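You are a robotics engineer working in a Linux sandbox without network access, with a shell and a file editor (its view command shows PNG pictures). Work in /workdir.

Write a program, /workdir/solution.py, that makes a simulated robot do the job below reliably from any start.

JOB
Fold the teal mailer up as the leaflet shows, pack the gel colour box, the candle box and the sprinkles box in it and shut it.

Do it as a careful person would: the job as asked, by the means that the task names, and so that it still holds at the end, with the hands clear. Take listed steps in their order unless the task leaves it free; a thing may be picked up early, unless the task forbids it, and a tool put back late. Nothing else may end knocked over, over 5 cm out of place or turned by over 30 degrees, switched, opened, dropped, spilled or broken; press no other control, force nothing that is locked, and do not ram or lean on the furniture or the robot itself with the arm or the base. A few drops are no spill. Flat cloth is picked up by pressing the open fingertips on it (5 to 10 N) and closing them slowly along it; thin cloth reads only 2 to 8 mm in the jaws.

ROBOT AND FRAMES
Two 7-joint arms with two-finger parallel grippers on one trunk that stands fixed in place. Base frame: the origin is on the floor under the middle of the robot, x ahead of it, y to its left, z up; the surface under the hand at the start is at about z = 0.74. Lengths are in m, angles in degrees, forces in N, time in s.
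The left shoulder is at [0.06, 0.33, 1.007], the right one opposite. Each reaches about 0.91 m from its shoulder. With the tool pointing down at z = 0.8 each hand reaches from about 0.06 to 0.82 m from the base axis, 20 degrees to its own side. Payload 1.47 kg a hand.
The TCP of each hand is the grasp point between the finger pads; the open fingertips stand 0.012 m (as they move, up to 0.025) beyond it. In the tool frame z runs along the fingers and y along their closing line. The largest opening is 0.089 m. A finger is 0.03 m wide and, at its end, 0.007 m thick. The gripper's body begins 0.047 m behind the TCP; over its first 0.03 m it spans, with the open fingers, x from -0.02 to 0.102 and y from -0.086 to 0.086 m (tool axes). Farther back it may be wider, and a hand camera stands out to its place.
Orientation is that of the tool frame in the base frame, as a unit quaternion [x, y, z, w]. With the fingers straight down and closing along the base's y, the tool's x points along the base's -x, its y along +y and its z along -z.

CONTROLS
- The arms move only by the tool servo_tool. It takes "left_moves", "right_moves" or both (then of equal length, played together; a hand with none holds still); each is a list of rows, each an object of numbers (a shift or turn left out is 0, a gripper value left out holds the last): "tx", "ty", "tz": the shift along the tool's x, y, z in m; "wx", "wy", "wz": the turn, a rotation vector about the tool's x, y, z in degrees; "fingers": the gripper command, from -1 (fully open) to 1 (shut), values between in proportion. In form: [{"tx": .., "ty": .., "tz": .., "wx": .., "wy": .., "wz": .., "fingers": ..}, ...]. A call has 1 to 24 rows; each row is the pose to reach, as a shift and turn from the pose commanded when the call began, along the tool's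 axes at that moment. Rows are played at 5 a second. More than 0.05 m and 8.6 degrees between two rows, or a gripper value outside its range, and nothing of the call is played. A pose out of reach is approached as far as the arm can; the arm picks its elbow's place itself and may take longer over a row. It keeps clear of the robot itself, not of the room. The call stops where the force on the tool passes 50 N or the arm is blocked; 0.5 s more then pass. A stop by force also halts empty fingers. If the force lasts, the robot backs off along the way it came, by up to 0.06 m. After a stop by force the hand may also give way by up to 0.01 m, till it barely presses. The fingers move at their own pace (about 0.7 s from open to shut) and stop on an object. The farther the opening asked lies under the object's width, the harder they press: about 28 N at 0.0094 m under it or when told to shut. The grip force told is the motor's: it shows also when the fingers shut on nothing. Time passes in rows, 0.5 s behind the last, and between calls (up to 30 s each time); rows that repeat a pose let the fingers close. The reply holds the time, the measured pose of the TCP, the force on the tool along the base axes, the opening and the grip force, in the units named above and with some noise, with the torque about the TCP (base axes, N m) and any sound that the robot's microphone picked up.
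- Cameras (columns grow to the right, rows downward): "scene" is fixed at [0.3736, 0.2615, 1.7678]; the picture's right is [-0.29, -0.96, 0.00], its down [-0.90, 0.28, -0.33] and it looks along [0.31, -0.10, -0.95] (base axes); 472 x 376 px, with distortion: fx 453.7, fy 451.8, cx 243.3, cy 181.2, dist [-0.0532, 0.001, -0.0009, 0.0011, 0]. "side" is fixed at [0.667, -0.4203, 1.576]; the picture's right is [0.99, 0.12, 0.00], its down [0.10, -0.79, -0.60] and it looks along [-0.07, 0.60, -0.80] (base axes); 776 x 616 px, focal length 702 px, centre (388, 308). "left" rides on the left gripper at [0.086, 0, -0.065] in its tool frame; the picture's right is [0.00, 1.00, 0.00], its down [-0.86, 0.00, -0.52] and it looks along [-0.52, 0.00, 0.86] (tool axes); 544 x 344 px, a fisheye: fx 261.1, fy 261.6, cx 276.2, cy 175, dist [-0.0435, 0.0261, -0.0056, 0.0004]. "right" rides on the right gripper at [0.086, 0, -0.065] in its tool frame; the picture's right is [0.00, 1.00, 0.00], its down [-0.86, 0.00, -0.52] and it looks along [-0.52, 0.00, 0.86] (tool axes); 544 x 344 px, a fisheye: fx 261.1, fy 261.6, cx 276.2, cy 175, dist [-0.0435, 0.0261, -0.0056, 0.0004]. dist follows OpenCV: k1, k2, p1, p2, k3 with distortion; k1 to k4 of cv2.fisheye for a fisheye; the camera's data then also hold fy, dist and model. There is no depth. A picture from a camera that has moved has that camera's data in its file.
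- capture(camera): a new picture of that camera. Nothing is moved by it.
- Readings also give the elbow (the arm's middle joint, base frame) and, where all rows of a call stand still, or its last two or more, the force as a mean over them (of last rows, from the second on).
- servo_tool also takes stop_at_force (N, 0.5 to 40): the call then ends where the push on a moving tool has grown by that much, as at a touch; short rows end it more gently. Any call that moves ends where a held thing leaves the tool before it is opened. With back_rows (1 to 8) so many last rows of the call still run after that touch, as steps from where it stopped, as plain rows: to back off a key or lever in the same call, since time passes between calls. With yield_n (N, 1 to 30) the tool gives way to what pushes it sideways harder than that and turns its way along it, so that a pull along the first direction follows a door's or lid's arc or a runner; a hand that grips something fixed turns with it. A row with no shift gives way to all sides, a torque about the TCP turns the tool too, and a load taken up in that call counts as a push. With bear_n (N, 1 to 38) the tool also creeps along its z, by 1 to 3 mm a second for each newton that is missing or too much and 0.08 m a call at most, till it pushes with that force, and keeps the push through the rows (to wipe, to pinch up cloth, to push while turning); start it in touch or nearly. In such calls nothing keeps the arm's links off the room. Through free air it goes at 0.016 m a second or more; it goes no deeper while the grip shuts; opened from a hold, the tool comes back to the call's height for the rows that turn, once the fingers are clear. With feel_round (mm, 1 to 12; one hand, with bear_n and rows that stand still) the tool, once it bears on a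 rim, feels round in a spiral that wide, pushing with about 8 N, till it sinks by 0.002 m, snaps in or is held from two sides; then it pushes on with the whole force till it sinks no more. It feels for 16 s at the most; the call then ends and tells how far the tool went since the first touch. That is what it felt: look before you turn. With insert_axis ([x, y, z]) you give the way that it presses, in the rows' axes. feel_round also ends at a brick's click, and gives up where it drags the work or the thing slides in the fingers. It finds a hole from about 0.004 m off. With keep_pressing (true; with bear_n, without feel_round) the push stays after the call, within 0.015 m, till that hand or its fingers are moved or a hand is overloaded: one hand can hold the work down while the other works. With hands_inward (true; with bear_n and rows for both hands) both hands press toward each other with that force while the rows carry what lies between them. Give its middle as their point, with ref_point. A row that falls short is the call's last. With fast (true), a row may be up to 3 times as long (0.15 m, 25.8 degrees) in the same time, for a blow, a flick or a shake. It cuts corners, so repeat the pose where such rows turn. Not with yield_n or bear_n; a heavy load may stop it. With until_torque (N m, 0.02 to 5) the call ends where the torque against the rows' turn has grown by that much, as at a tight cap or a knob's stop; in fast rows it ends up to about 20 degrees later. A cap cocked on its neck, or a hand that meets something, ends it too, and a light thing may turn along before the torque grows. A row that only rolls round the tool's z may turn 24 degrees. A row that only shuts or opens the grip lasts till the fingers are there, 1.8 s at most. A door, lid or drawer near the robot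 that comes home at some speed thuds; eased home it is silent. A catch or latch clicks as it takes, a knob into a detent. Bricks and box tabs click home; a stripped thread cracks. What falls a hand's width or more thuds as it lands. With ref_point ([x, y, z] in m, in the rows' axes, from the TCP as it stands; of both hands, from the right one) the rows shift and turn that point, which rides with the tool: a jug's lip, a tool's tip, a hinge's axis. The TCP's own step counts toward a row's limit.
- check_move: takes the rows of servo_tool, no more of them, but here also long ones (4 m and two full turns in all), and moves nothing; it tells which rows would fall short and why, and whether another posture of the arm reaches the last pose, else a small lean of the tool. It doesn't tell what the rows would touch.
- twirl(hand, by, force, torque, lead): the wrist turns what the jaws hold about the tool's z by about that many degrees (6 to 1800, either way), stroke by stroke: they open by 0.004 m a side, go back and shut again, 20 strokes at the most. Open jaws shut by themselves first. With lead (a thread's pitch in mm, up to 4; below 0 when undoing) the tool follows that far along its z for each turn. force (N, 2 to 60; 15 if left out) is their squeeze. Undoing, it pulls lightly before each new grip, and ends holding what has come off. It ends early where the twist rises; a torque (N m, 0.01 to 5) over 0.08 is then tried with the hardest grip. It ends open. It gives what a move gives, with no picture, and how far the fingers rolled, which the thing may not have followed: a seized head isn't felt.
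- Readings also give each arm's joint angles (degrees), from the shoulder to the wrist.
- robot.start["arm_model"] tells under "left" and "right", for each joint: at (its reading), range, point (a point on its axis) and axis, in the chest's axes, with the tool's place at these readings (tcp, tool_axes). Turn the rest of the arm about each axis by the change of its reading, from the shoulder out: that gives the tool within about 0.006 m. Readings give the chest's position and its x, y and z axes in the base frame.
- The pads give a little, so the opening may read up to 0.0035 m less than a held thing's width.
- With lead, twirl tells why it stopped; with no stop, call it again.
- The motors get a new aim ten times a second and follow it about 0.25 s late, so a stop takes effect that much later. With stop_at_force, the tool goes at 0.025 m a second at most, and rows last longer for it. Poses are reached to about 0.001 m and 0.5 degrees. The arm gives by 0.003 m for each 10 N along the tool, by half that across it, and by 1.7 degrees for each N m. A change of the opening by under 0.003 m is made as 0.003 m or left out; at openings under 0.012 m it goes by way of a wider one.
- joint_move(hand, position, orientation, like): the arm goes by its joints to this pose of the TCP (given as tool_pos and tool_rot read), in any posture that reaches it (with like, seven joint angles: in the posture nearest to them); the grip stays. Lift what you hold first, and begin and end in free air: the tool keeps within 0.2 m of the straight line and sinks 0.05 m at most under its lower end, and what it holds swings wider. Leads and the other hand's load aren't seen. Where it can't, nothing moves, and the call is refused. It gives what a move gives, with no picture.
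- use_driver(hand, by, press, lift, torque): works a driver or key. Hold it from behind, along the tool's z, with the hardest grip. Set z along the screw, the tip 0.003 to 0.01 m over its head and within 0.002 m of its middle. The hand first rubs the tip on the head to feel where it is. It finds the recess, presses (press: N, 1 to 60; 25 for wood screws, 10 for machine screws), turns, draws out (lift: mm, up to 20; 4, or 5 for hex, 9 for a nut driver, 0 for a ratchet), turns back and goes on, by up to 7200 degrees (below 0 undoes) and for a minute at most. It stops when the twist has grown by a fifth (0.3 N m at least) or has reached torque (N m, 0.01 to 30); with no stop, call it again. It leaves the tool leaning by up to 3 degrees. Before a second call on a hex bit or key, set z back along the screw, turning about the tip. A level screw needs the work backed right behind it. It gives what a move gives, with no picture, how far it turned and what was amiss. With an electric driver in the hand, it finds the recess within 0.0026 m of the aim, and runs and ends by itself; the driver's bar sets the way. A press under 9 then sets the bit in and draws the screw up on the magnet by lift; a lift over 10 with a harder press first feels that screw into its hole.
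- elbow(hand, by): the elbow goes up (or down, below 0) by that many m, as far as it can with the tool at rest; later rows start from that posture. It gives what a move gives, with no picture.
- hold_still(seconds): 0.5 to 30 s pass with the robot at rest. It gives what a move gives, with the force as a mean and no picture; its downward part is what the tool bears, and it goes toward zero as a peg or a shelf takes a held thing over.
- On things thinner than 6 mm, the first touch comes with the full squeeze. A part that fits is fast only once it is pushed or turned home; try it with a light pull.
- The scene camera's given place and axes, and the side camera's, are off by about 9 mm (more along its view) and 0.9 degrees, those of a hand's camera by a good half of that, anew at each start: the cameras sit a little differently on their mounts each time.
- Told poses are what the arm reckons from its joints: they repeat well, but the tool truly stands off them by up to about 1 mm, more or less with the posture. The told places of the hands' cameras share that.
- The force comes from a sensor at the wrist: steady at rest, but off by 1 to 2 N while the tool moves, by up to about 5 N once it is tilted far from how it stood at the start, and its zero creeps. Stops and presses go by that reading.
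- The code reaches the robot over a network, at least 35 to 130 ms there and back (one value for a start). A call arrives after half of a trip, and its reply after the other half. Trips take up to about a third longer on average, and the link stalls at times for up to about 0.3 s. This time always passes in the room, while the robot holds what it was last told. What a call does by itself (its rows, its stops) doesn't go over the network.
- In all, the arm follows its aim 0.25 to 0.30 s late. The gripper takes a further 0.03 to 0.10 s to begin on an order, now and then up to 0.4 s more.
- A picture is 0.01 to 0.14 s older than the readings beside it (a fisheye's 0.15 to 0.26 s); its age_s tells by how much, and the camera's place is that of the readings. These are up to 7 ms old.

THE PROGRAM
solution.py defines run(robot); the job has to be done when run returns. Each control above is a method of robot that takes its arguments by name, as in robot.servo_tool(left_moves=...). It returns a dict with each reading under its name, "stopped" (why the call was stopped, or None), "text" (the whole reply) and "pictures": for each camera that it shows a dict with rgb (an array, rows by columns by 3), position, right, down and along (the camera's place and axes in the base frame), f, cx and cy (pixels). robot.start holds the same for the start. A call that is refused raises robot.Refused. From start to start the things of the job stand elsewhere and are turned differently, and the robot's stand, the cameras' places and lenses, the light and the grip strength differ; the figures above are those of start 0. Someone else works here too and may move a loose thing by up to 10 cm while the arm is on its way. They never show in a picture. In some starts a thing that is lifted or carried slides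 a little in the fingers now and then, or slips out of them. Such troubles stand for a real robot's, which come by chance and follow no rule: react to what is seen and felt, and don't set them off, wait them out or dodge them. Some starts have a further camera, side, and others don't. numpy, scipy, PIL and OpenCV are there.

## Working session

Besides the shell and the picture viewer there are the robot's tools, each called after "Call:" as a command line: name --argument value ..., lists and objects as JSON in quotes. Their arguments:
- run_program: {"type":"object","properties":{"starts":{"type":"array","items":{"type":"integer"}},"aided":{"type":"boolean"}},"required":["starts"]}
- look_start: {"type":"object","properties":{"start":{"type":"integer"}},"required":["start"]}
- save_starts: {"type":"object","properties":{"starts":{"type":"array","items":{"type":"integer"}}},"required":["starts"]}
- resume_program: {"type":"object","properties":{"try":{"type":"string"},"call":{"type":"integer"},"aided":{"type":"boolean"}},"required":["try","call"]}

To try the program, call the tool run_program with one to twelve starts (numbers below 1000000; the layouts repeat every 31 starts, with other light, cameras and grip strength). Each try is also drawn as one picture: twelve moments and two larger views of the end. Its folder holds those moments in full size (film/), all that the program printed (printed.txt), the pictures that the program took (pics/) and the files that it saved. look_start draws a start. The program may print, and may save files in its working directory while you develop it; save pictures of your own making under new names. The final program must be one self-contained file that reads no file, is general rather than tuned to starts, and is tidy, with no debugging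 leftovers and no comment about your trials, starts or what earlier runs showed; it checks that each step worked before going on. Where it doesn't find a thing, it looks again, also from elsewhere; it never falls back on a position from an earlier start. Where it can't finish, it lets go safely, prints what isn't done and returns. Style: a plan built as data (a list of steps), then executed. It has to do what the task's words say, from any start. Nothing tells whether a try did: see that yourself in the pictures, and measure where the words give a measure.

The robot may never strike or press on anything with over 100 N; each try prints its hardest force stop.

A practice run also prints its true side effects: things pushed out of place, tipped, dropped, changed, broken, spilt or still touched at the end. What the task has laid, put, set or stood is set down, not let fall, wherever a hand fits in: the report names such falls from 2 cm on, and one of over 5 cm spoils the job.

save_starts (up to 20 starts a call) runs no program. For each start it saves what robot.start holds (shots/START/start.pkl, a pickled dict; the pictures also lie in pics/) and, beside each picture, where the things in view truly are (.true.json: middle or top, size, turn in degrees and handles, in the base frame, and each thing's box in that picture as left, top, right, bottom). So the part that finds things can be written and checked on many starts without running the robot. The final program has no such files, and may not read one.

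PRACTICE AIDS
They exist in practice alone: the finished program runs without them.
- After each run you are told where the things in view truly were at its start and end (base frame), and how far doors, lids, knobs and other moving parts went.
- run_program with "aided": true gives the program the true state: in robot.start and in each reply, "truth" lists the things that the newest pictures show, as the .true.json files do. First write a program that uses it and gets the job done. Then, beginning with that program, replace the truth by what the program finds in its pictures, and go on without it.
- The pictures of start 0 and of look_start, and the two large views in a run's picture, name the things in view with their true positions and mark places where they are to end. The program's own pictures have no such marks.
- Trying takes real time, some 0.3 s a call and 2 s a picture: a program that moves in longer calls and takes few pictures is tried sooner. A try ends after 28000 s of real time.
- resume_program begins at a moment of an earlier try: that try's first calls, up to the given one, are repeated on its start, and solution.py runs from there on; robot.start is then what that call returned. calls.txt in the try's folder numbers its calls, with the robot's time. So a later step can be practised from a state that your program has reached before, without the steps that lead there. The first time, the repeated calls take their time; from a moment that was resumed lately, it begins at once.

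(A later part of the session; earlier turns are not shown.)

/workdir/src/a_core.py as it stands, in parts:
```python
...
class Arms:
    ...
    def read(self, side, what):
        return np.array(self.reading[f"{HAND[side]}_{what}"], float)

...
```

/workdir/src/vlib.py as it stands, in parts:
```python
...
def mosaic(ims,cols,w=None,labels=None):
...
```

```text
truly, at the end (base frame, m): teal mailer middle [0.477, 0.131, 0.741], turned -90.0 degrees; gel colour box middle [0.477, 0.193, 0.752], turned 0.0 degrees; teal mailer inside top [0.481, 0.131, 0.743], turned -90.0 degrees; candle box middle [0.474, 0.067, 0.752], turned 0.0 degrees; sprinkles box middle [0.477, 0.129, 0.753], turned 0.0 degrees; teal mailer left wall top middle [0.477, 0.237, 0.81], turned to 88.2 degrees (shut 90.0, open 0.0); teal mailer left outer wall middle [0.477, 0.24, 0.776], turned to 89.6 degrees (shut 90.0, open 0.0); teal mailer left inner wall middle [0.477, 0.233, 0.776], turned to 91.2 degrees (shut 90.0, open 0.0); teal mailer left lid wing middle [0.476, 0.228, 0.782], turned to 90.4 degrees (shut 90.0, open 0.0); teal mailer left back ear middle [0.512, 0.237, 0.774], turned to 89.6 degrees (shut 90.0, open 0.0); teal mailer left front ear middle [0.44, 0.237, 0.775], turned to 89.6 degrees (shut 90.0, open 0.0); teal mailer lid middle [0.477, 0.131, 0.807], turned to 90.7 degrees (shut 90.0, open 0.0); black slate board middle [0.48, -0.213, 0.744], turned -94.0 degrees; teal mailer back wall middle [0.542, 0.132, 0.776], turned to 91.1 degrees (shut 90.0, open 0.0); teal mailer tuck flap middle [0.413, 0.131, 0.775], turned to 88.9 degrees (shut 90.0, open 0.0); teal mailer front wall middle [0.41, 0.131, 0.775], turned to 89.2 degrees (shut 90.0, open 0.0)
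truly, parts that move: teal mailer front wall turns from 90 (shut) to 0 (open) degrees: 0 at the start, 0 to 135 on the way, 89.2 at the end; teal mailer right inner wall turns from 90 (shut) to 0 (open) degrees: 0 at the start, 0 to 133.7 on the way, 94.7 at the end; teal mailer right wall top turns from 90 (shut) to 0 (open) degrees: 0 at the start, 0 to 88.1 on the way, 84.7 at the end; teal mailer left front ear turns from 90 (shut) to 0 (open) degrees: -0 at the start, -1.9 to 155.8 on the way, 89.6 at the end; teal mailer left outer wall turns from 90 (shut) to 0 (open) degrees: 0 at the start, 0 to 90.5 on the way, 89.6 at the end; teal mailer back wall turns from 90 (shut) to 0 (open) degrees: -0 at the start, -1.6 to 126 on the way, 91.1 at the end; teal mailer right front ear turns from 90 (shut) to 0 (open) degrees: -0 at the start, -1.9 to 159.4 on the way, 89.6 at the end; teal mailer right outer wall turns from 90 (shut) to 0 (open) degrees: 0 at the start, -0.6 to 90.5 on the way, 89.6 at the end
The mailer is folded, packed and shut.

start 1022: the program ran to its end; ended at 653 s after 422 calls; force stops 0; side effects: none; picture: runs/067_start1022/film.png
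truly, at the start (base frame, m): teal mailer middle [0.512, 0.165, 0.741], turned -93.0 degrees; gel colour box middle [0.639, -0.163, 0.757], turned -55.0 degrees; teal mailer inside top [0.516, 0.165, 0.743], turned -93.0 degrees; candle box middle [0.486, -0.264, 0.757], turned -54.0 degrees; sprinkles box middle [0.562, -0.213, 0.758], turned -61.0 degrees; teal mailer front wall middle [0.411, 0.17, 0.741], turned to 0.0 degrees (shut 90.0, open 0.0); teal mailer right front ear middle [0.405, 0.036, 0.741], turned to -0.0 degrees (shut 90.0, open 0.0); teal mailer right outer wall middle [0.504, 0.023, 0.741], turned to 0.0 degrees (shut 90.0, open 0.0); teal mailer right wall top middle [0.502, -0.015, 0.741], turned to 0.0 degrees (shut 90.0, open 0.0); black slate board middle [0.562, -0.213, 0.744], turned -57.0 degrees; teal mailer back wall middle [0.612, 0.16, 0.741], turned to -0.0 degrees (shut 90.0, open 0.0); teal mailer right inner wall middle [0.5, -0.051, 0.741], turned to 0.0 degrees (shut 90.0, open 0.0); teal mailer right back ear middle [0.603, 0.025, 0.741], turned to 0.0 degrees (shut 90.0, open 0.0); teal mailer left front ear middle [0.42, 0.305, 0.741], turned to -0.0 degrees (shut 90.0, open 0.0); teal mailer left outer wall middle [0.519, 0.307, 0.741], turned to 0.0 degrees (shut 90.0, open 0.0); teal mailer left wall top middle [0.521, 0.345, 0.741], turned to 0.0 degrees (shut 90.0, open 0.0)
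truly, at the end (base frame, m): teal mailer middle [0.479, 0.129, 0.741], turned -90.0 degrees; gel colour box middle [0.483, 0.19, 0.752], turned -1.0 degrees; teal mailer inside top [0.483, 0.129, 0.743], turned -90.0 degrees; candle box middle [0.48, 0.065, 0.752], turned 1.0 degrees; sprinkles box middle [0.481, 0.127, 0.753], turned -1.0 degrees; teal mailer left wall top middle [0.48, 0.234, 0.81], turned to 86.2 degrees (shut 90.0, open 0.0); teal mailer left outer wall middle [0.48, 0.237, 0.776], turned to 89.6 degrees (shut 90.0, open 0.0); teal mailer left inner wall middle [0.48, 0.23, 0.776], turned to 93.2 degrees (shut 90.0, open 0.0); teal mailer left lid wing middle [0.479, 0.226, 0.782], turned to 89.9 degrees (shut 90.0, open 0.0); teal mailer left back ear middle [0.515, 0.234, 0.774], turned to 89.6 degrees (shut 90.0, open 0.0); teal mailer left front ear middle [0.443, 0.234, 0.775], turned to 89.6 degrees (shut 90.0, open 0.0); teal mailer lid middle [0.479, 0.129, 0.807], turned to 90.8 degrees (shut 90.0, open 0.0); teal mailer back wall middle [0.545, 0.128, 0.776], turned to 91.1 degrees (shut 90.0, open 0.0); teal mailer tuck flap middle [0.415, 0.129, 0.774], turned to 88.8 degrees (shut 90.0, open 0.0); teal mailer front wall middle [0.412, 0.129, 0.775], turned to 89.2 degrees (shut 90.0, open 0.0); teal mailer right wall top middle [0.478, 0.024, 0.81], turned to 76.5 degrees (shut 90.0, open 0.0)
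truly, parts that move: teal mailer front wall turns from 90 (shut) to 0 (open) degrees: 0 at the start, 0 to 135.5 on the way, 89.2 at the end; teal mailer right front ear turns from 90 (shut) to 0 (open) degrees: -0 at the start, -2.3 to 159.4 on the way, 89.6 at the end; teal mailer right outer wall turns from 90 (shut) to 0 (open) degrees: 0 at the start, -0.3 to 90.4 on the way, 89.7 at the end; teal mailer right wall top turns from 90 (shut) to 0 (open) degrees: 0 at the start, 0 to 80.9 on the way, 76.5 at the end; teal mailer back wall turns from 90 (shut) to 0 (open) degrees: -0 at the start, -1.6 to 127 on the way, 91.1 at the end; teal mailer right inner wall turns from 90 (shut) to 0 (open) degrees: 0 at the start, 0 to 135.3 on the way, 102.7 at the end; teal mailer right back ear turns from 90 (shut) to 0 (open) degrees: 0 at the start, 0 to 160.1 on the way, 89.6 at the end; teal mailer left front ear turns from 90 (shut) to 0 (open) degrees: -0 at the start, -2.3 to 154.1 on the way, 89.6 at the end
The mailer is folded, packed and shut.

start 1023: the program ran to its end; ended at 693 s after 438 calls; force stops 0; side effects: none; picture: runs/067_start1023/film.png
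truly, at the start (base frame, m): teal mailer middle [0.576, 0.279, 0.741], turned -99.0 degrees; gel colour box middle [0.674, -0.097, 0.757], turned -100.0 degrees; teal mailer inside top [0.58, 0.278, 0.743], turned -99.0 degrees; candle box middle [0.494, -0.058, 0.757], turned -99.0 degrees; sprinkles box middle [0.584, -0.077, 0.758], turned -106.0 degrees; teal mailer right front ear middle [0.458, 0.16, 0.741], turned to -0.0 degrees (shut 90.0, open 0.0); teal mailer front wall middle [0.477, 0.293, 0.741], turned to 0.0 degrees (shut 90.0, open 0.0); teal mailer right outer wall middle [0.555, 0.138, 0.741], turned to 0.0 degrees (shut 90.0, open 0.0); teal mailer right wall top middle [0.549, 0.101, 0.741], turned to 0.0 degrees (shut 90.0, open 0.0); black slate board middle [0.584, -0.077, 0.744], turned -102.0 degrees; teal mailer right inner wall middle [0.544, 0.064, 0.741], turned to 0.0 degrees (shut 90.0, open 0.0); teal mailer left front ear middle [0.498, 0.427, 0.741], turned to -0.0 degrees (shut 90.0, open 0.0); teal mailer right back ear middle [0.654, 0.13, 0.741], turned to 0.0 degrees (shut 90.0, open 0.0); teal mailer back wall middle [0.675, 0.264, 0.741], turned to -0.0 degrees (shut 90.0, open 0.0); teal mailer left outer wall middle [0.597, 0.42, 0.741], turned to 0.0 degrees (shut 90.0, open 0.0); teal mailer left wall top middle [0.602, 0.456, 0.741], turned to 0.0 degrees (shut 90.0, open 0.0)
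truly, at the end (base frame, m): teal mailer middle [0.479, 0.139, 0.741], turned -91.0 degrees; gel colour box middle [0.48, 0.199, 0.752], turned -1.0 degrees; teal mailer inside top [0.483, 0.138, 0.743], turned -91.0 degrees; candle box middle [0.48, 0.075, 0.752], turned -1.0 degrees; sprinkles box middle [0.48, 0.135, 0.753], turned -1.0 degrees; teal mailer left wall top middle [0.482, 0.244, 0.81], turned to 89.0 degrees (shut 90.0, open 0.0); teal mailer left outer wall middle [0.482, 0.247, 0.776], turned to 89.6 degrees (shut 90.0, open 0.0); teal mailer left inner wall middle [0.482, 0.24, 0.776], turned to 90.4 degrees (shut 90.0, open 0.0); teal mailer left lid wing middle [0.481, 0.235, 0.782], turned to 90.4 degrees (shut 90.0, open 0.0); teal mailer left front ear middle [0.445, 0.244, 0.775], turned to 89.6 degrees (shut 90.0, open 0.0); teal mailer left back ear middle [0.517, 0.243, 0.774], turned to 89.6 degrees (shut 90.0, open 0.0); teal mailer lid middle [0.48, 0.139, 0.807], turned to 90.8 degrees (shut 90.0, open 0.0); teal mailer tuck flap middle [0.415, 0.14, 0.775], turned to 88.9 degrees (shut 90.0, open 0.0); teal mailer front wall middle [0.412, 0.14, 0.775], turned to 89.2 degrees (shut 90.0, open 0.0); teal mailer back wall middle [0.545, 0.137, 0.776], turned to 91.1 degrees (shut 90.0, open 0.0); teal mailer right wall top middle [0.477, 0.033, 0.81], turned to 84.1 degrees (shut 90.0, open 0.0)
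truly, parts that move: teal mailer right front ear turns from 90 (shut) to 0 (open) degrees: -0 at the start, -1.8 to 161.1 on the way, 89.6 at the end; teal mailer front wall turns from 90 (shut) to 0 (open) degrees: 0 at the start, 0 to 135 on the way, 89.2 at the end; teal mailer right outer wall turns from 90 (shut) to 0 (open) degrees: 0 at the start, -0.5 to 90.5 on the way, 89.6 at the end; teal mailer right wall top turns from 90 (shut) to 0 (open) degrees: 0 at the start, -0.1 to 89.4 on the way, 84.1 at the end; teal mailer right inner wall turns from 90 (shut) to 0 (open) degrees: 0 at the start, -0.1 to 134.7 on the way, 95.2 at the end; teal mailer left front ear turns from 90 (shut) to 0 (open) degrees: -0 at the start, -1.8 to 155.1 on the way, 89.6 at the end; teal mailer right back ear turns from 90 (shut) to 0 (open) degrees: 0 at the start, -4.7 to 156.4 on the way, 89.6 at the end; teal mailer back wall turns from 90 (shut) to 0 (open) degrees: -0 at the start, -1.7 to 123.3 on the way, 91.1 at the end
The mailer is folded, packed and shut.

start 1024: the program ran to its end; ended at 689 s after 446 calls; force stops 0; side effects: none; picture: runs/067_start1024/film.png
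truly, at the start (base frame, m): teal mailer middle [0.585, 0.175, 0.741], turned -6.0 degrees; gel colour box middle [0.556, -0.24, 0.757], turned 171.0 degrees; teal mailer inside top [0.586, 0.179, 0.743], turned -6.0 degrees; candle box middle [0.591, -0.06, 0.757], turned 172.0 degrees; sprinkles box middle [0.574, -0.15, 0.758], turned 165.0 degrees; teal mailer left outer wall middle [0.444, 0.19, 0.741], turned to -0.0 degrees (shut 90.0, open 0.0); teal mailer left wall top middle [0.406, 0.194, 0.741], turned to 0.0 degrees (shut 90.0, open 0.0); teal mailer left inner wall middle [0.37, 0.198, 0.741], turned to -0.0 degrees (shut 90.0, open 0.0); teal mailer left front ear middle [0.44, 0.091, 0.741], turned to -0.0 degrees (shut 90.0, open 0.0); teal mailer left back ear middle [0.462, 0.288, 0.741], turned to 0.0 degrees (shut 90.0, open 0.0); black slate board middle [0.574, -0.15, 0.744], turned 169.0 degrees; teal mailer front wall middle [0.575, 0.075, 0.741], turned to 0.0 degrees (shut 90.0, open 0.0); teal mailer back wall middle [0.596, 0.275, 0.741], turned to -0.0 degrees (shut 90.0, open 0.0); teal mailer left lid wing middle [0.485, 0.388, 0.741], turned to 0.0 degrees (shut 90.0, open 0.0); teal mailer lid middle [0.607, 0.373, 0.741], turned to 0.0 degrees (shut 90.0, open 0.0); teal mailer right outer wall middle [0.727, 0.16, 0.741], turned to 0.0 degrees (shut 90.0, open 0.0)
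truly, at the end (base frame, m): teal mailer middle [0.477, 0.129, 0.741], turned -90.0 degrees; teal mailer inside top [0.481, 0.129, 0.743], turned -90.0 degrees; candle box middle [0.475, 0.066, 0.752], turned 180.0 degrees; sprinkles box middle [0.477, 0.128, 0.753], turned 179.0 degrees; teal mailer left wall top middle [0.477, 0.234, 0.81], turned to 86.4 degrees (shut 90.0, open 0.0); teal mailer left outer wall middle [0.477, 0.238, 0.776], turned to 89.6 degrees (shut 90.0, open 0.0); teal mailer left inner wall middle [0.477, 0.23, 0.776], turned to 92.9 degrees (shut 90.0, open 0.0); teal mailer left lid wing middle [0.477, 0.225, 0.782], turned to 91.4 degrees (shut 90.0, open 0.0); teal mailer left front ear middle [0.44, 0.234, 0.775], turned to 89.6 degrees (shut 90.0, open 0.0); teal mailer left back ear middle [0.513, 0.234, 0.774], turned to 89.6 degrees (shut 90.0, open 0.0); teal mailer lid middle [0.477, 0.129, 0.807], turned to 90.7 degrees (shut 90.0, open 0.0); teal mailer tuck flap middle [0.413, 0.129, 0.775], turned to 89.0 degrees (shut 90.0, open 0.0); teal mailer back wall middle [0.543, 0.129, 0.776], turned to 91.1 degrees (shut 90.0, open 0.0); teal mailer front wall middle [0.41, 0.129, 0.775], turned to 89.2 degrees (shut 90.0, open 0.0); teal mailer right wall top middle [0.477, 0.024, 0.81], turned to 81.1 degrees (shut 90.0, open 0.0); black slate board middle [0.574, -0.15, 0.744], turned 169.0 degrees
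truly, parts that move: teal mailer left outer wall turns from 90 (shut) to 0 (open) degrees: -0 at the start, -0 to 90.4 on the way, 89.6 at the end; teal mailer left wall top turns from 90 (shut) to 0 (open) degrees: 0 at the start, -1.1 to 88.5 on the way, 86.4 at the end; teal mailer left inner wall turns from 90 (shut) to 0 (open) degrees: -0 at the start, -0.6 to 131.1 on the way, 92.9 at the end; teal mailer left front ear turns from 90 (shut) to 0 (open) degrees: -0 at the start, -2.5 to 155.1 on the way, 89.6 at the end; teal mailer left back ear turns from 90 (shut) to 0 (open) degrees: 0 at the start, -1.5 to 160.5 on the way, 89.6 at the end; teal mailer front wall turns from 90 (shut) to 0 (open) degrees: 0 at the start, 0 to 134.8 on the way, 89.2 at the end; teal mailer back wall turns from 90 (shut) to 0 (open) degrees: -0 at the start, -1.6 to 127.2 on the way, 91.1 at the end; teal mailer left lid wing turns from 90 (shut) to 0 (open) degrees: 0 at the start, 0 to 154.2 on the way, 91.4 at the end
The mailer is folded, packed and shut.

start 1025: the program ran to its end; ended at 670 s after 421 calls; force stops 1, the hardest at 50 N; side effects: none; picture: runs/067_start1025/film.png
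truly, at the start (base frame, m): teal mailer middle [0.521, 0.13, 0.741], turned -68.0 degrees; gel colour box middle [0.479, -0.227, 0.757], turned -12.0 degrees; teal mailer inside top [0.525, 0.131, 0.743], turned -68.0 degrees; candle box middle [0.434, -0.406, 0.757], turned -11.0 degrees; sprinkles box middle [0.457, -0.316, 0.758], turned -18.0 degrees; teal mailer front wall middle [0.428, 0.092, 0.741], turned to 0.0 degrees (shut 90.0, open 0.0); teal mailer right front ear middle [0.48, -0.033, 0.741], turned to -0.0 degrees (shut 90.0, open 0.0); teal mailer right outer wall middle [0.574, -0.002, 0.741], turned to 0.0 degrees (shut 90.0, open 0.0); teal mailer back wall middle [0.614, 0.167, 0.741], turned to -0.0 degrees (shut 90.0, open 0.0); teal mailer right wall top middle [0.588, -0.037, 0.741], turned to 0.0 degrees (shut 90.0, open 0.0); teal mailer left front ear middle [0.378, 0.218, 0.741], turned to -0.0 degrees (shut 90.0, open 0.0); teal mailer right back ear middle [0.663, 0.042, 0.741], turned to 0.0 degrees (shut 90.0, open 0.0); teal mailer left outer wall middle [0.467, 0.262, 0.741], turned to 0.0 degrees (shut 90.0, open 0.0); teal mailer right inner wall middle [0.602, -0.071, 0.741], turned to 0.0 degrees (shut 90.0, open 0.0); teal mailer left wall top middle [0.453, 0.296, 0.741], turned to 0.0 degrees (shut 90.0, open 0.0); teal mailer left back ear middle [0.562, 0.292, 0.741], turned to 0.0 degrees (shut 90.0, open 0.0)
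truly, at the end (base frame, m): teal mailer middle [0.478, 0.129, 0.741], turned -89.0 degrees; gel colour box middle [0.473, 0.189, 0.752], turned 1.0 degrees; teal mailer inside top [0.482, 0.129, 0.743], turned -89.0 degrees; candle box middle [0.475, 0.068, 0.752], turned -180.0 degrees; sprinkles box middle [0.478, 0.128, 0.753], turned 1.0 degrees; teal mailer left wall top middle [0.477, 0.235, 0.81], turned to 87.4 degrees (shut 90.0, open 0.0); teal mailer left outer wall middle [0.477, 0.238, 0.776], turned to 89.6 degrees (shut 90.0, open 0.0); teal mailer left inner wall middle [0.477, 0.231, 0.776], turned to 92.0 degrees (shut 90.0, open 0.0); teal mailer left lid wing middle [0.477, 0.227, 0.782], turned to 89.1 degrees (shut 90.0, open 0.0); teal mailer left back ear middle [0.513, 0.235, 0.774], turned to 89.6 degrees (shut 90.0, open 0.0); teal mailer left front ear middle [0.44, 0.234, 0.775], turned to 89.6 degrees (shut 90.0, open 0.0); teal mailer lid middle [0.478, 0.129, 0.807], turned to 90.7 degrees (shut 90.0, open 0.0); teal mailer back wall middle [0.544, 0.13, 0.776], turned to 91.1 degrees (shut 90.0, open 0.0); teal mailer tuck flap middle [0.414, 0.129, 0.775], turned to 88.9 degrees (shut 90.0, open 0.0); teal mailer front wall middle [0.411, 0.129, 0.775], turned to 89.2 degrees (shut 90.0, open 0.0); teal mailer right wall top middle [0.479, 0.024, 0.81], turned to 83.7 degrees (shut 90.0, open 0.0)
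truly, parts that move: teal mailer front wall turns from 90 (shut) to 0 (open) degrees: 0 at the start, 0 to 134.9 on the way, 89.2 at the end; teal mailer right front ear turns from 90 (shut) to 0 (open) degrees: -0 at the start, -1.3 to 158.8 on the way, 89.6 at the end; teal mailer right outer wall turns from 90 (shut) to 0 (open) degrees: 0 at the start, -0.5 to 90.4 on the way, 89.6 at the end; teal mailer back wall turns from 90 (shut) to 0 (open) degrees: -0 at the start, -1.6 to 125.3 on the way, 91.1 at the end; teal mailer right wall top turns from 90 (shut) to 0 (open) degrees: 0 at the start, 0 to 88.2 on the way, 83.7 at the end; teal mailer left front ear turns from 90 (shut) to 0 (open) degrees: -0 at the start, -1.3 to 155.3 on the way, 89.6 at the end; teal mailer right back ear turns from 90 (shut) to 0 (open) degrees: 0 at the start, 0 to 159.2 on the way, 89.6 at the end; teal mailer left outer wall turns from 90 (shut) to 0 (open) degrees: 0 at the start, 0 to 90.4 on the way, 89.6 at the end
The mailer is folded, packed and shut.

start 1026: the program ran to its end; ended at 676 s after 424 calls; force stops 0; side effects: none; picture: runs/067_start1026/film.png
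truly, at the start (base frame, m): teal mailer middle [0.445, 0.16, 0.741], turned -67.0 degrees; gel colour box middle [0.504, -0.36, 0.757], turned -161.0 degrees; teal mailer inside top [0.449, 0.161, 0.743], turned -67.0 degrees; candle box middle [0.451, -0.184, 0.757], turned -160.0 degrees; sprinkles box middle [0.477, -0.272, 0.758], turned -167.0 degrees; black slate board middle [0.477, -0.272, 0.744], turned -163.0 degrees; teal mailer front wall middle [0.353, 0.12, 0.741], turned to 0.0 degrees (shut 90.0, open 0.0); teal mailer back wall middle [0.537, 0.2, 0.741], turned to -0.0 degrees (shut 90.0, open 0.0); teal mailer right outer wall middle [0.502, 0.029, 0.741], turned to 0.0 degrees (shut 90.0, open 0.0); teal mailer left outer wall middle [0.389, 0.29, 0.741], turned to 0.0 degrees (shut 90.0, open 0.0); teal mailer right front ear middle [0.408, -0.004, 0.741], turned to -0.0 degrees (shut 90.0, open 0.0); teal mailer left front ear middle [0.3, 0.244, 0.741], turned to -0.0 degrees (shut 90.0, open 0.0); teal mailer right back ear middle [0.59, 0.075, 0.741], turned to 0.0 degrees (shut 90.0, open 0.0); teal mailer right wall top middle [0.516, -0.005, 0.741], turned to 0.0 degrees (shut 90.0, open 0.0); teal mailer left back ear middle [0.483, 0.323, 0.741], turned to 0.0 degrees (shut 90.0, open 0.0); teal mailer left wall top middle [0.374, 0.325, 0.741], turned to 0.0 degrees (shut 90.0, open 0.0)
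truly, at the end (base frame, m): teal mailer middle [0.48, 0.132, 0.741], turned -90.0 degrees; gel colour box middle [0.478, 0.193, 0.752], turned -1.0 degrees; teal mailer inside top [0.484, 0.132, 0.743], turned -90.0 degrees; candle box middle [0.481, 0.068, 0.752], turned 1.0 degrees; sprinkles box middle [0.479, 0.13, 0.753], turned -1.0 degrees; teal mailer left wall top middle [0.481, 0.237, 0.81], turned to 86.3 degrees (shut 90.0, open 0.0); teal mailer left outer wall middle [0.481, 0.24, 0.776], turned to 89.6 degrees (shut 90.0, open 0.0); teal mailer left inner wall middle [0.48, 0.233, 0.776], turned to 93.1 degrees (shut 90.0, open 0.0); teal mailer left lid wing middle [0.48, 0.229, 0.782], turned to 89.1 degrees (shut 90.0, open 0.0); teal mailer left back ear middle [0.516, 0.237, 0.774], turned to 89.6 degrees (shut 90.0, open 0.0); teal mailer left front ear middle [0.444, 0.237, 0.775], turned to 89.6 degrees (shut 90.0, open 0.0); teal mailer lid middle [0.48, 0.132, 0.807], turned to 90.8 degrees (shut 90.0, open 0.0); teal mailer back wall middle [0.546, 0.131, 0.776], turned to 91.1 degrees (shut 90.0, open 0.0); teal mailer tuck flap middle [0.416, 0.132, 0.774], turned to 88.8 degrees (shut 90.0, open 0.0); teal mailer front wall middle [0.413, 0.132, 0.775], turned to 89.2 degrees (shut 90.0, open 0.0); teal mailer right wall top middle [0.479, 0.027, 0.81], turned to 83.2 degrees (shut 90.0, open 0.0)
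truly, parts that move: teal mailer front wall turns from 90 (shut) to 0 (open) degrees: 0 at the start, 0 to 134.1 on the way, 89.2 at the end; teal mailer back wall turns from 90 (shut) to 0 (open) degrees: -0 at the start, -1.6 to 127.1 on the way, 91.1 at the end; teal mailer right outer wall turns from 90 (shut) to 0 (open) degrees: 0 at the start, -0.5 to 90.4 on the way, 89.6 at the end; teal mailer left outer wall turns from 90 (shut) to 0 (open) degrees: 0 at the start, 0 to 90.4 on the way, 89.6 at the end; teal mailer right front ear turns from 90 (shut) to 0 (open) degrees: -0 at the start, -0.1 to 160.1 on the way, 89.6 at the end; teal mailer left front ear turns from 90 (shut) to 0 (open) degrees: -0 at the start, -0.1 to 156 on the way, 89.6 at the end; teal mailer right back ear turns from 90 (shut) to 0 (open) degrees: 0 at the start, 0 to 158.3 on the way, 89.6 at the end; teal mailer right wall top turns from 90 (shut) to 0 (open) degrees: 0 at the start, 0 to 87.5 on the way, 83.2 at the end
The mailer is folded, packed and shut.

start 1027: the program ran to its end; ended at 678 s after 435 calls; force stops 0; side effects: none; picture: runs/067_start1027/film.png
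truly, at the start (base frame, m): teal mailer middle [0.445, 0.205, 0.741], turned -101.0 degrees; gel colour box middle [0.556, -0.211, 0.757], turned -92.0 degrees; teal mailer inside top [0.449, 0.204, 0.743], turned -101.0 degrees; candle box middle [0.373, -0.198, 0.757], turned -91.0 degrees; sprinkles box middle [0.465, -0.204, 0.758], turned -98.0 degrees; black slate board middle [0.465, -0.204, 0.744], turned -94.0 degrees; teal mailer right inner wall middle [0.404, -0.008, 0.741], turned to 0.0 degrees (shut 90.0, open 0.0); teal mailer right wall top middle [0.411, 0.029, 0.741], turned to 0.0 degrees (shut 90.0, open 0.0); teal mailer front wall middle [0.347, 0.224, 0.741], turned to 0.0 degrees (shut 90.0, open 0.0); teal mailer right outer wall middle [0.418, 0.065, 0.741], turned to 0.0 degrees (shut 90.0, open 0.0); teal mailer back wall middle [0.544, 0.186, 0.741], turned to -0.0 degrees (shut 90.0, open 0.0); teal mailer right front ear middle [0.322, 0.091, 0.741], turned to -0.0 degrees (shut 90.0, open 0.0); teal mailer right back ear middle [0.517, 0.054, 0.741], turned to 0.0 degrees (shut 90.0, open 0.0); teal mailer left outer wall middle [0.472, 0.345, 0.741], turned to 0.0 degrees (shut 90.0, open 0.0); teal mailer left front ear middle [0.373, 0.356, 0.741], turned to -0.0 degrees (shut 90.0, open 0.0); teal mailer left back ear middle [0.568, 0.319, 0.741], turned to 0.0 degrees (shut 90.0, open 0.0)
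truly, at the end (base frame, m): teal mailer middle [0.483, 0.133, 0.741], turned -91.0 degrees; gel colour box middle [0.486, 0.195, 0.752], turned -2.0 degrees; teal mailer inside top [0.487, 0.133, 0.743], turned -91.0 degrees; candle box middle [0.48, 0.072, 0.752], turned -1.0 degrees; sprinkles box middle [0.484, 0.132, 0.753], turned -1.0 degrees; teal mailer left wall top middle [0.485, 0.238, 0.81], turned to 88.6 degrees (shut 90.0, open 0.0); teal mailer left outer wall middle [0.485, 0.241, 0.776], turned to 89.6 degrees (shut 90.0, open 0.0); teal mailer left inner wall middle [0.485, 0.234, 0.776], turned to 90.8 degrees (shut 90.0, open 0.0); teal mailer left lid wing middle [0.485, 0.23, 0.782], turned to 90.0 degrees (shut 90.0, open 0.0); teal mailer left back ear middle [0.521, 0.237, 0.774], turned to 89.6 degrees (shut 90.0, open 0.0); teal mailer left front ear middle [0.448, 0.239, 0.775], turned to 89.6 degrees (shut 90.0, open 0.0); teal mailer lid middle [0.483, 0.133, 0.807], turned to 90.7 degrees (shut 90.0, open 0.0); black slate board middle [0.465, -0.204, 0.744], turned -94.0 degrees; teal mailer back wall middle [0.549, 0.131, 0.776], turned to 91.1 degrees (shut 90.0, open 0.0); teal mailer tuck flap middle [0.419, 0.134, 0.775], turned to 89.0 degrees (shut 90.0, open 0.0); teal mailer front wall middle [0.416, 0.134, 0.775], turned to 89.2 degrees (shut 90.0, open 0.0)
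truly, parts that move: teal mailer right inner wall turns from 90 (shut) to 0 (open) degrees: 0 at the start, 0 to 136.3 on the way, 95.1 at the end; teal mailer right wall top turns from 90 (shut) to 0 (open) degrees: 0 at the start, 0 to 88.3 on the way, 84.2 at the end; teal mailer front wall turns from 90 (shut) to 0 (open) degrees: 0 at the start, 0 to 135.2 on the way, 89.2 at the end; teal mailer right outer wall turns from 90 (shut) to 0 (open) degrees: 0 at the start, -0.3 to 90.4 on the way, 89.6 at the end; teal mailer back wall turns from 90 (shut) to 0 (open) degrees: -0 at the start, -1.6 to 126.7 on the way, 91.1 at the end; teal mailer right front ear turns from 90 (shut) to 0 (open) degrees: -0 at the start, -1.9 to 160.9 on the way, 89.6 at the end; teal mailer right back ear turns from 90 (shut) to 0 (open) degrees: 0 at the start, 0 to 158.1 on the way, 89.6 at the end; teal mailer left outer wall turns from 90 (shut) to 0 (open) degrees: 0 at the start, 0 to 90.4 on the way, 89.6 at the end
The mailer is folded, packed and shut.
```

```bash
cd /workdir/src; head -3 ../runs/067_start1017/calls.txt | cut -c1-200; grep -n -i "stop" ../runs/067_start10{17,19,25}/calls.txt | cut -c1-220 | head -20; cat > /tmp/m.py <<'E'
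exec(open('/workdir/src/vlib.py').read())
import sys
ims=[];L=[]
for d in sorted(glob.glob(f'/workdir/runs/{sys.argv[1]}_*')):
    fs=sorted(f for f in glob.glob(d+'/pics/*.png'))
    names=[f.split('_')[-1][:-4] for f in fs]
    # last run of single right pictures
    k=max(i for i in range(2,len(fs)) if names[i]==names[i-1]==names[i-2]=='right')
    ims.append(cv2.imread(fs[k-1])[...,::-1]);L.append(d[-4:])
mosaic(ims,4,380,L)
E
python3 /tmp/m.py 067
```

```text
1 2.4 s joint_move
2 4.1 s joint_move
3 4.5 s capture
```

View /workdir/v/a.png

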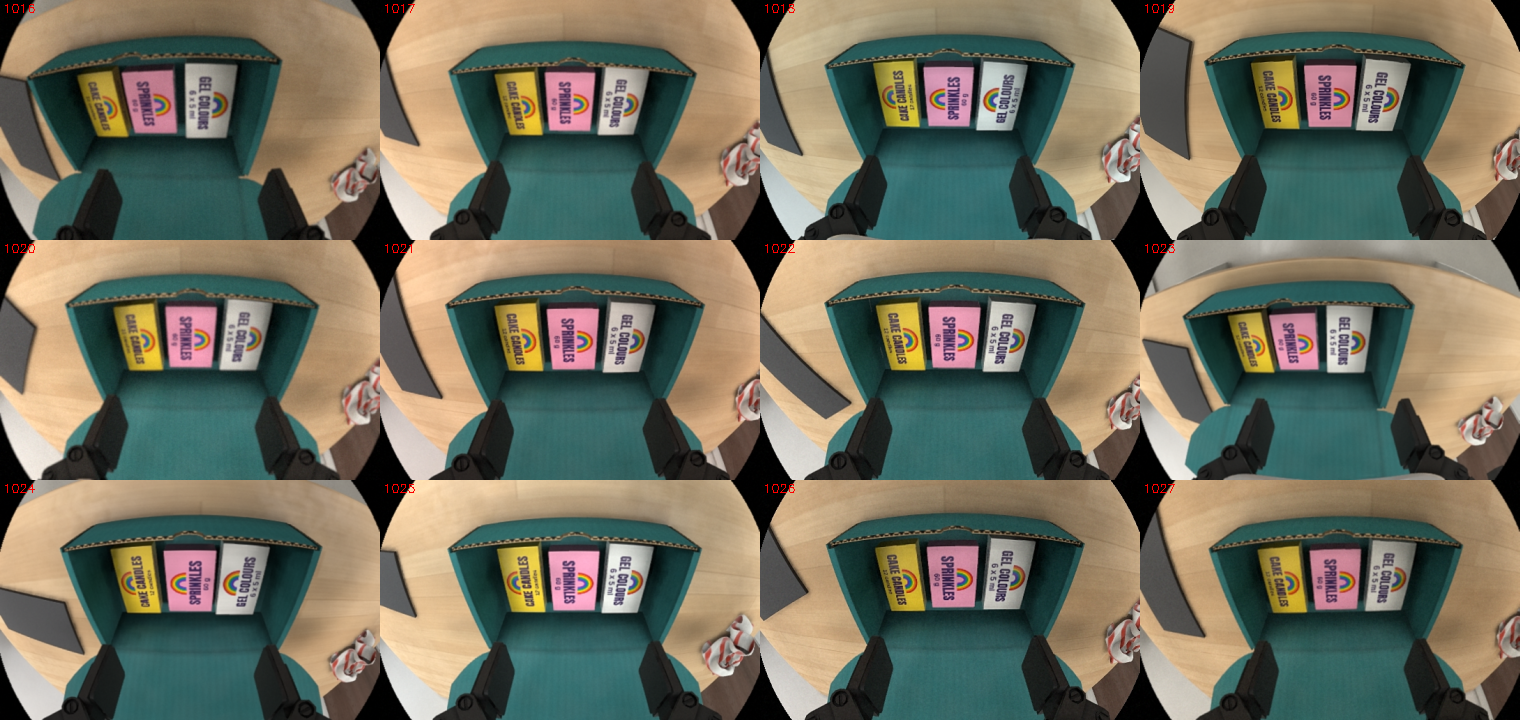

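View /workdir/runs/067_start1022/film.png

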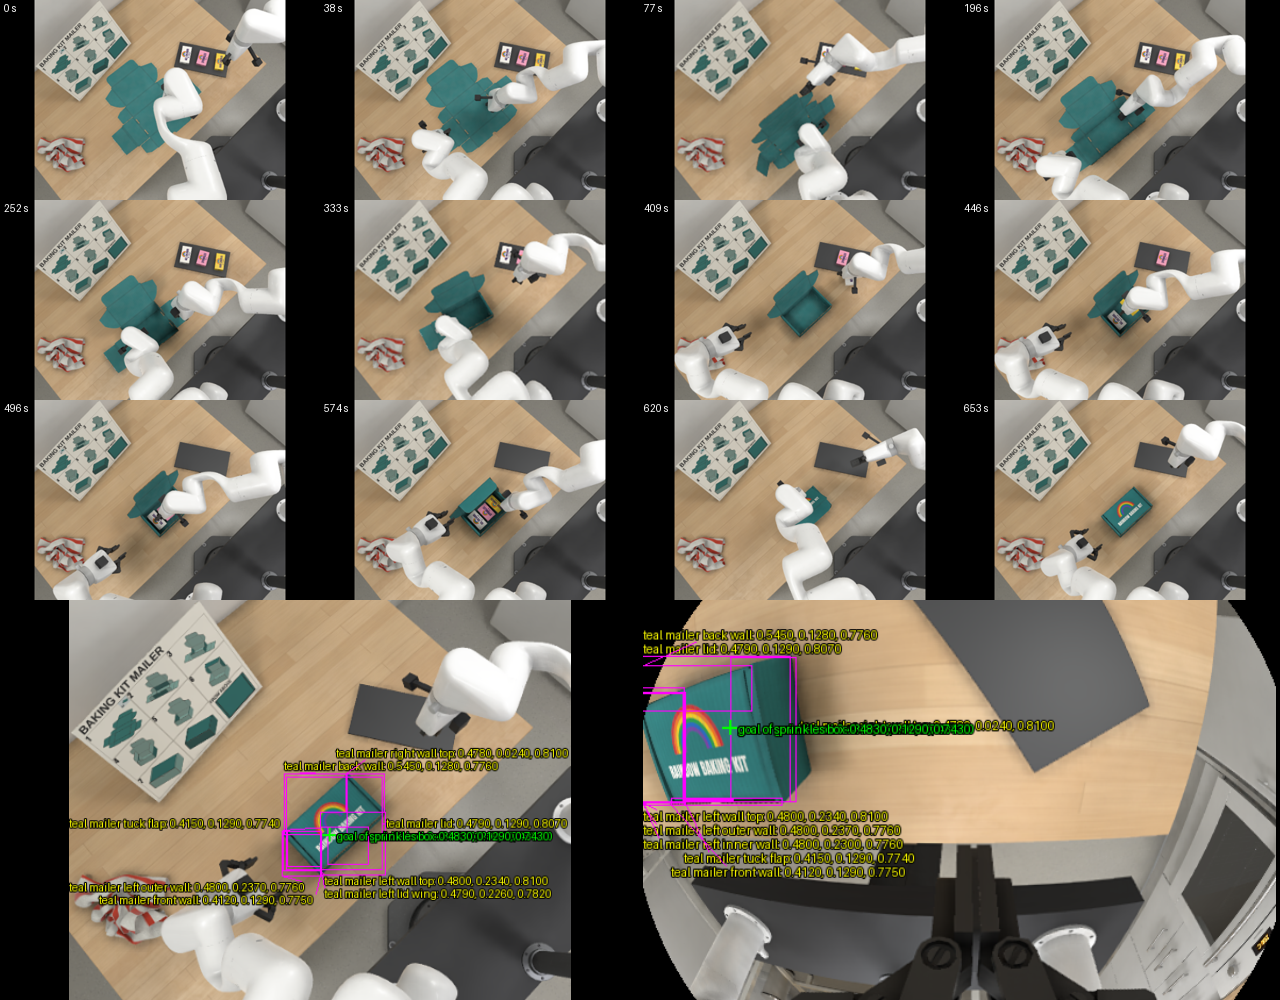

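```bash
cd /workdir/src; ./mk "0,7"
```

```text
(no output)
```

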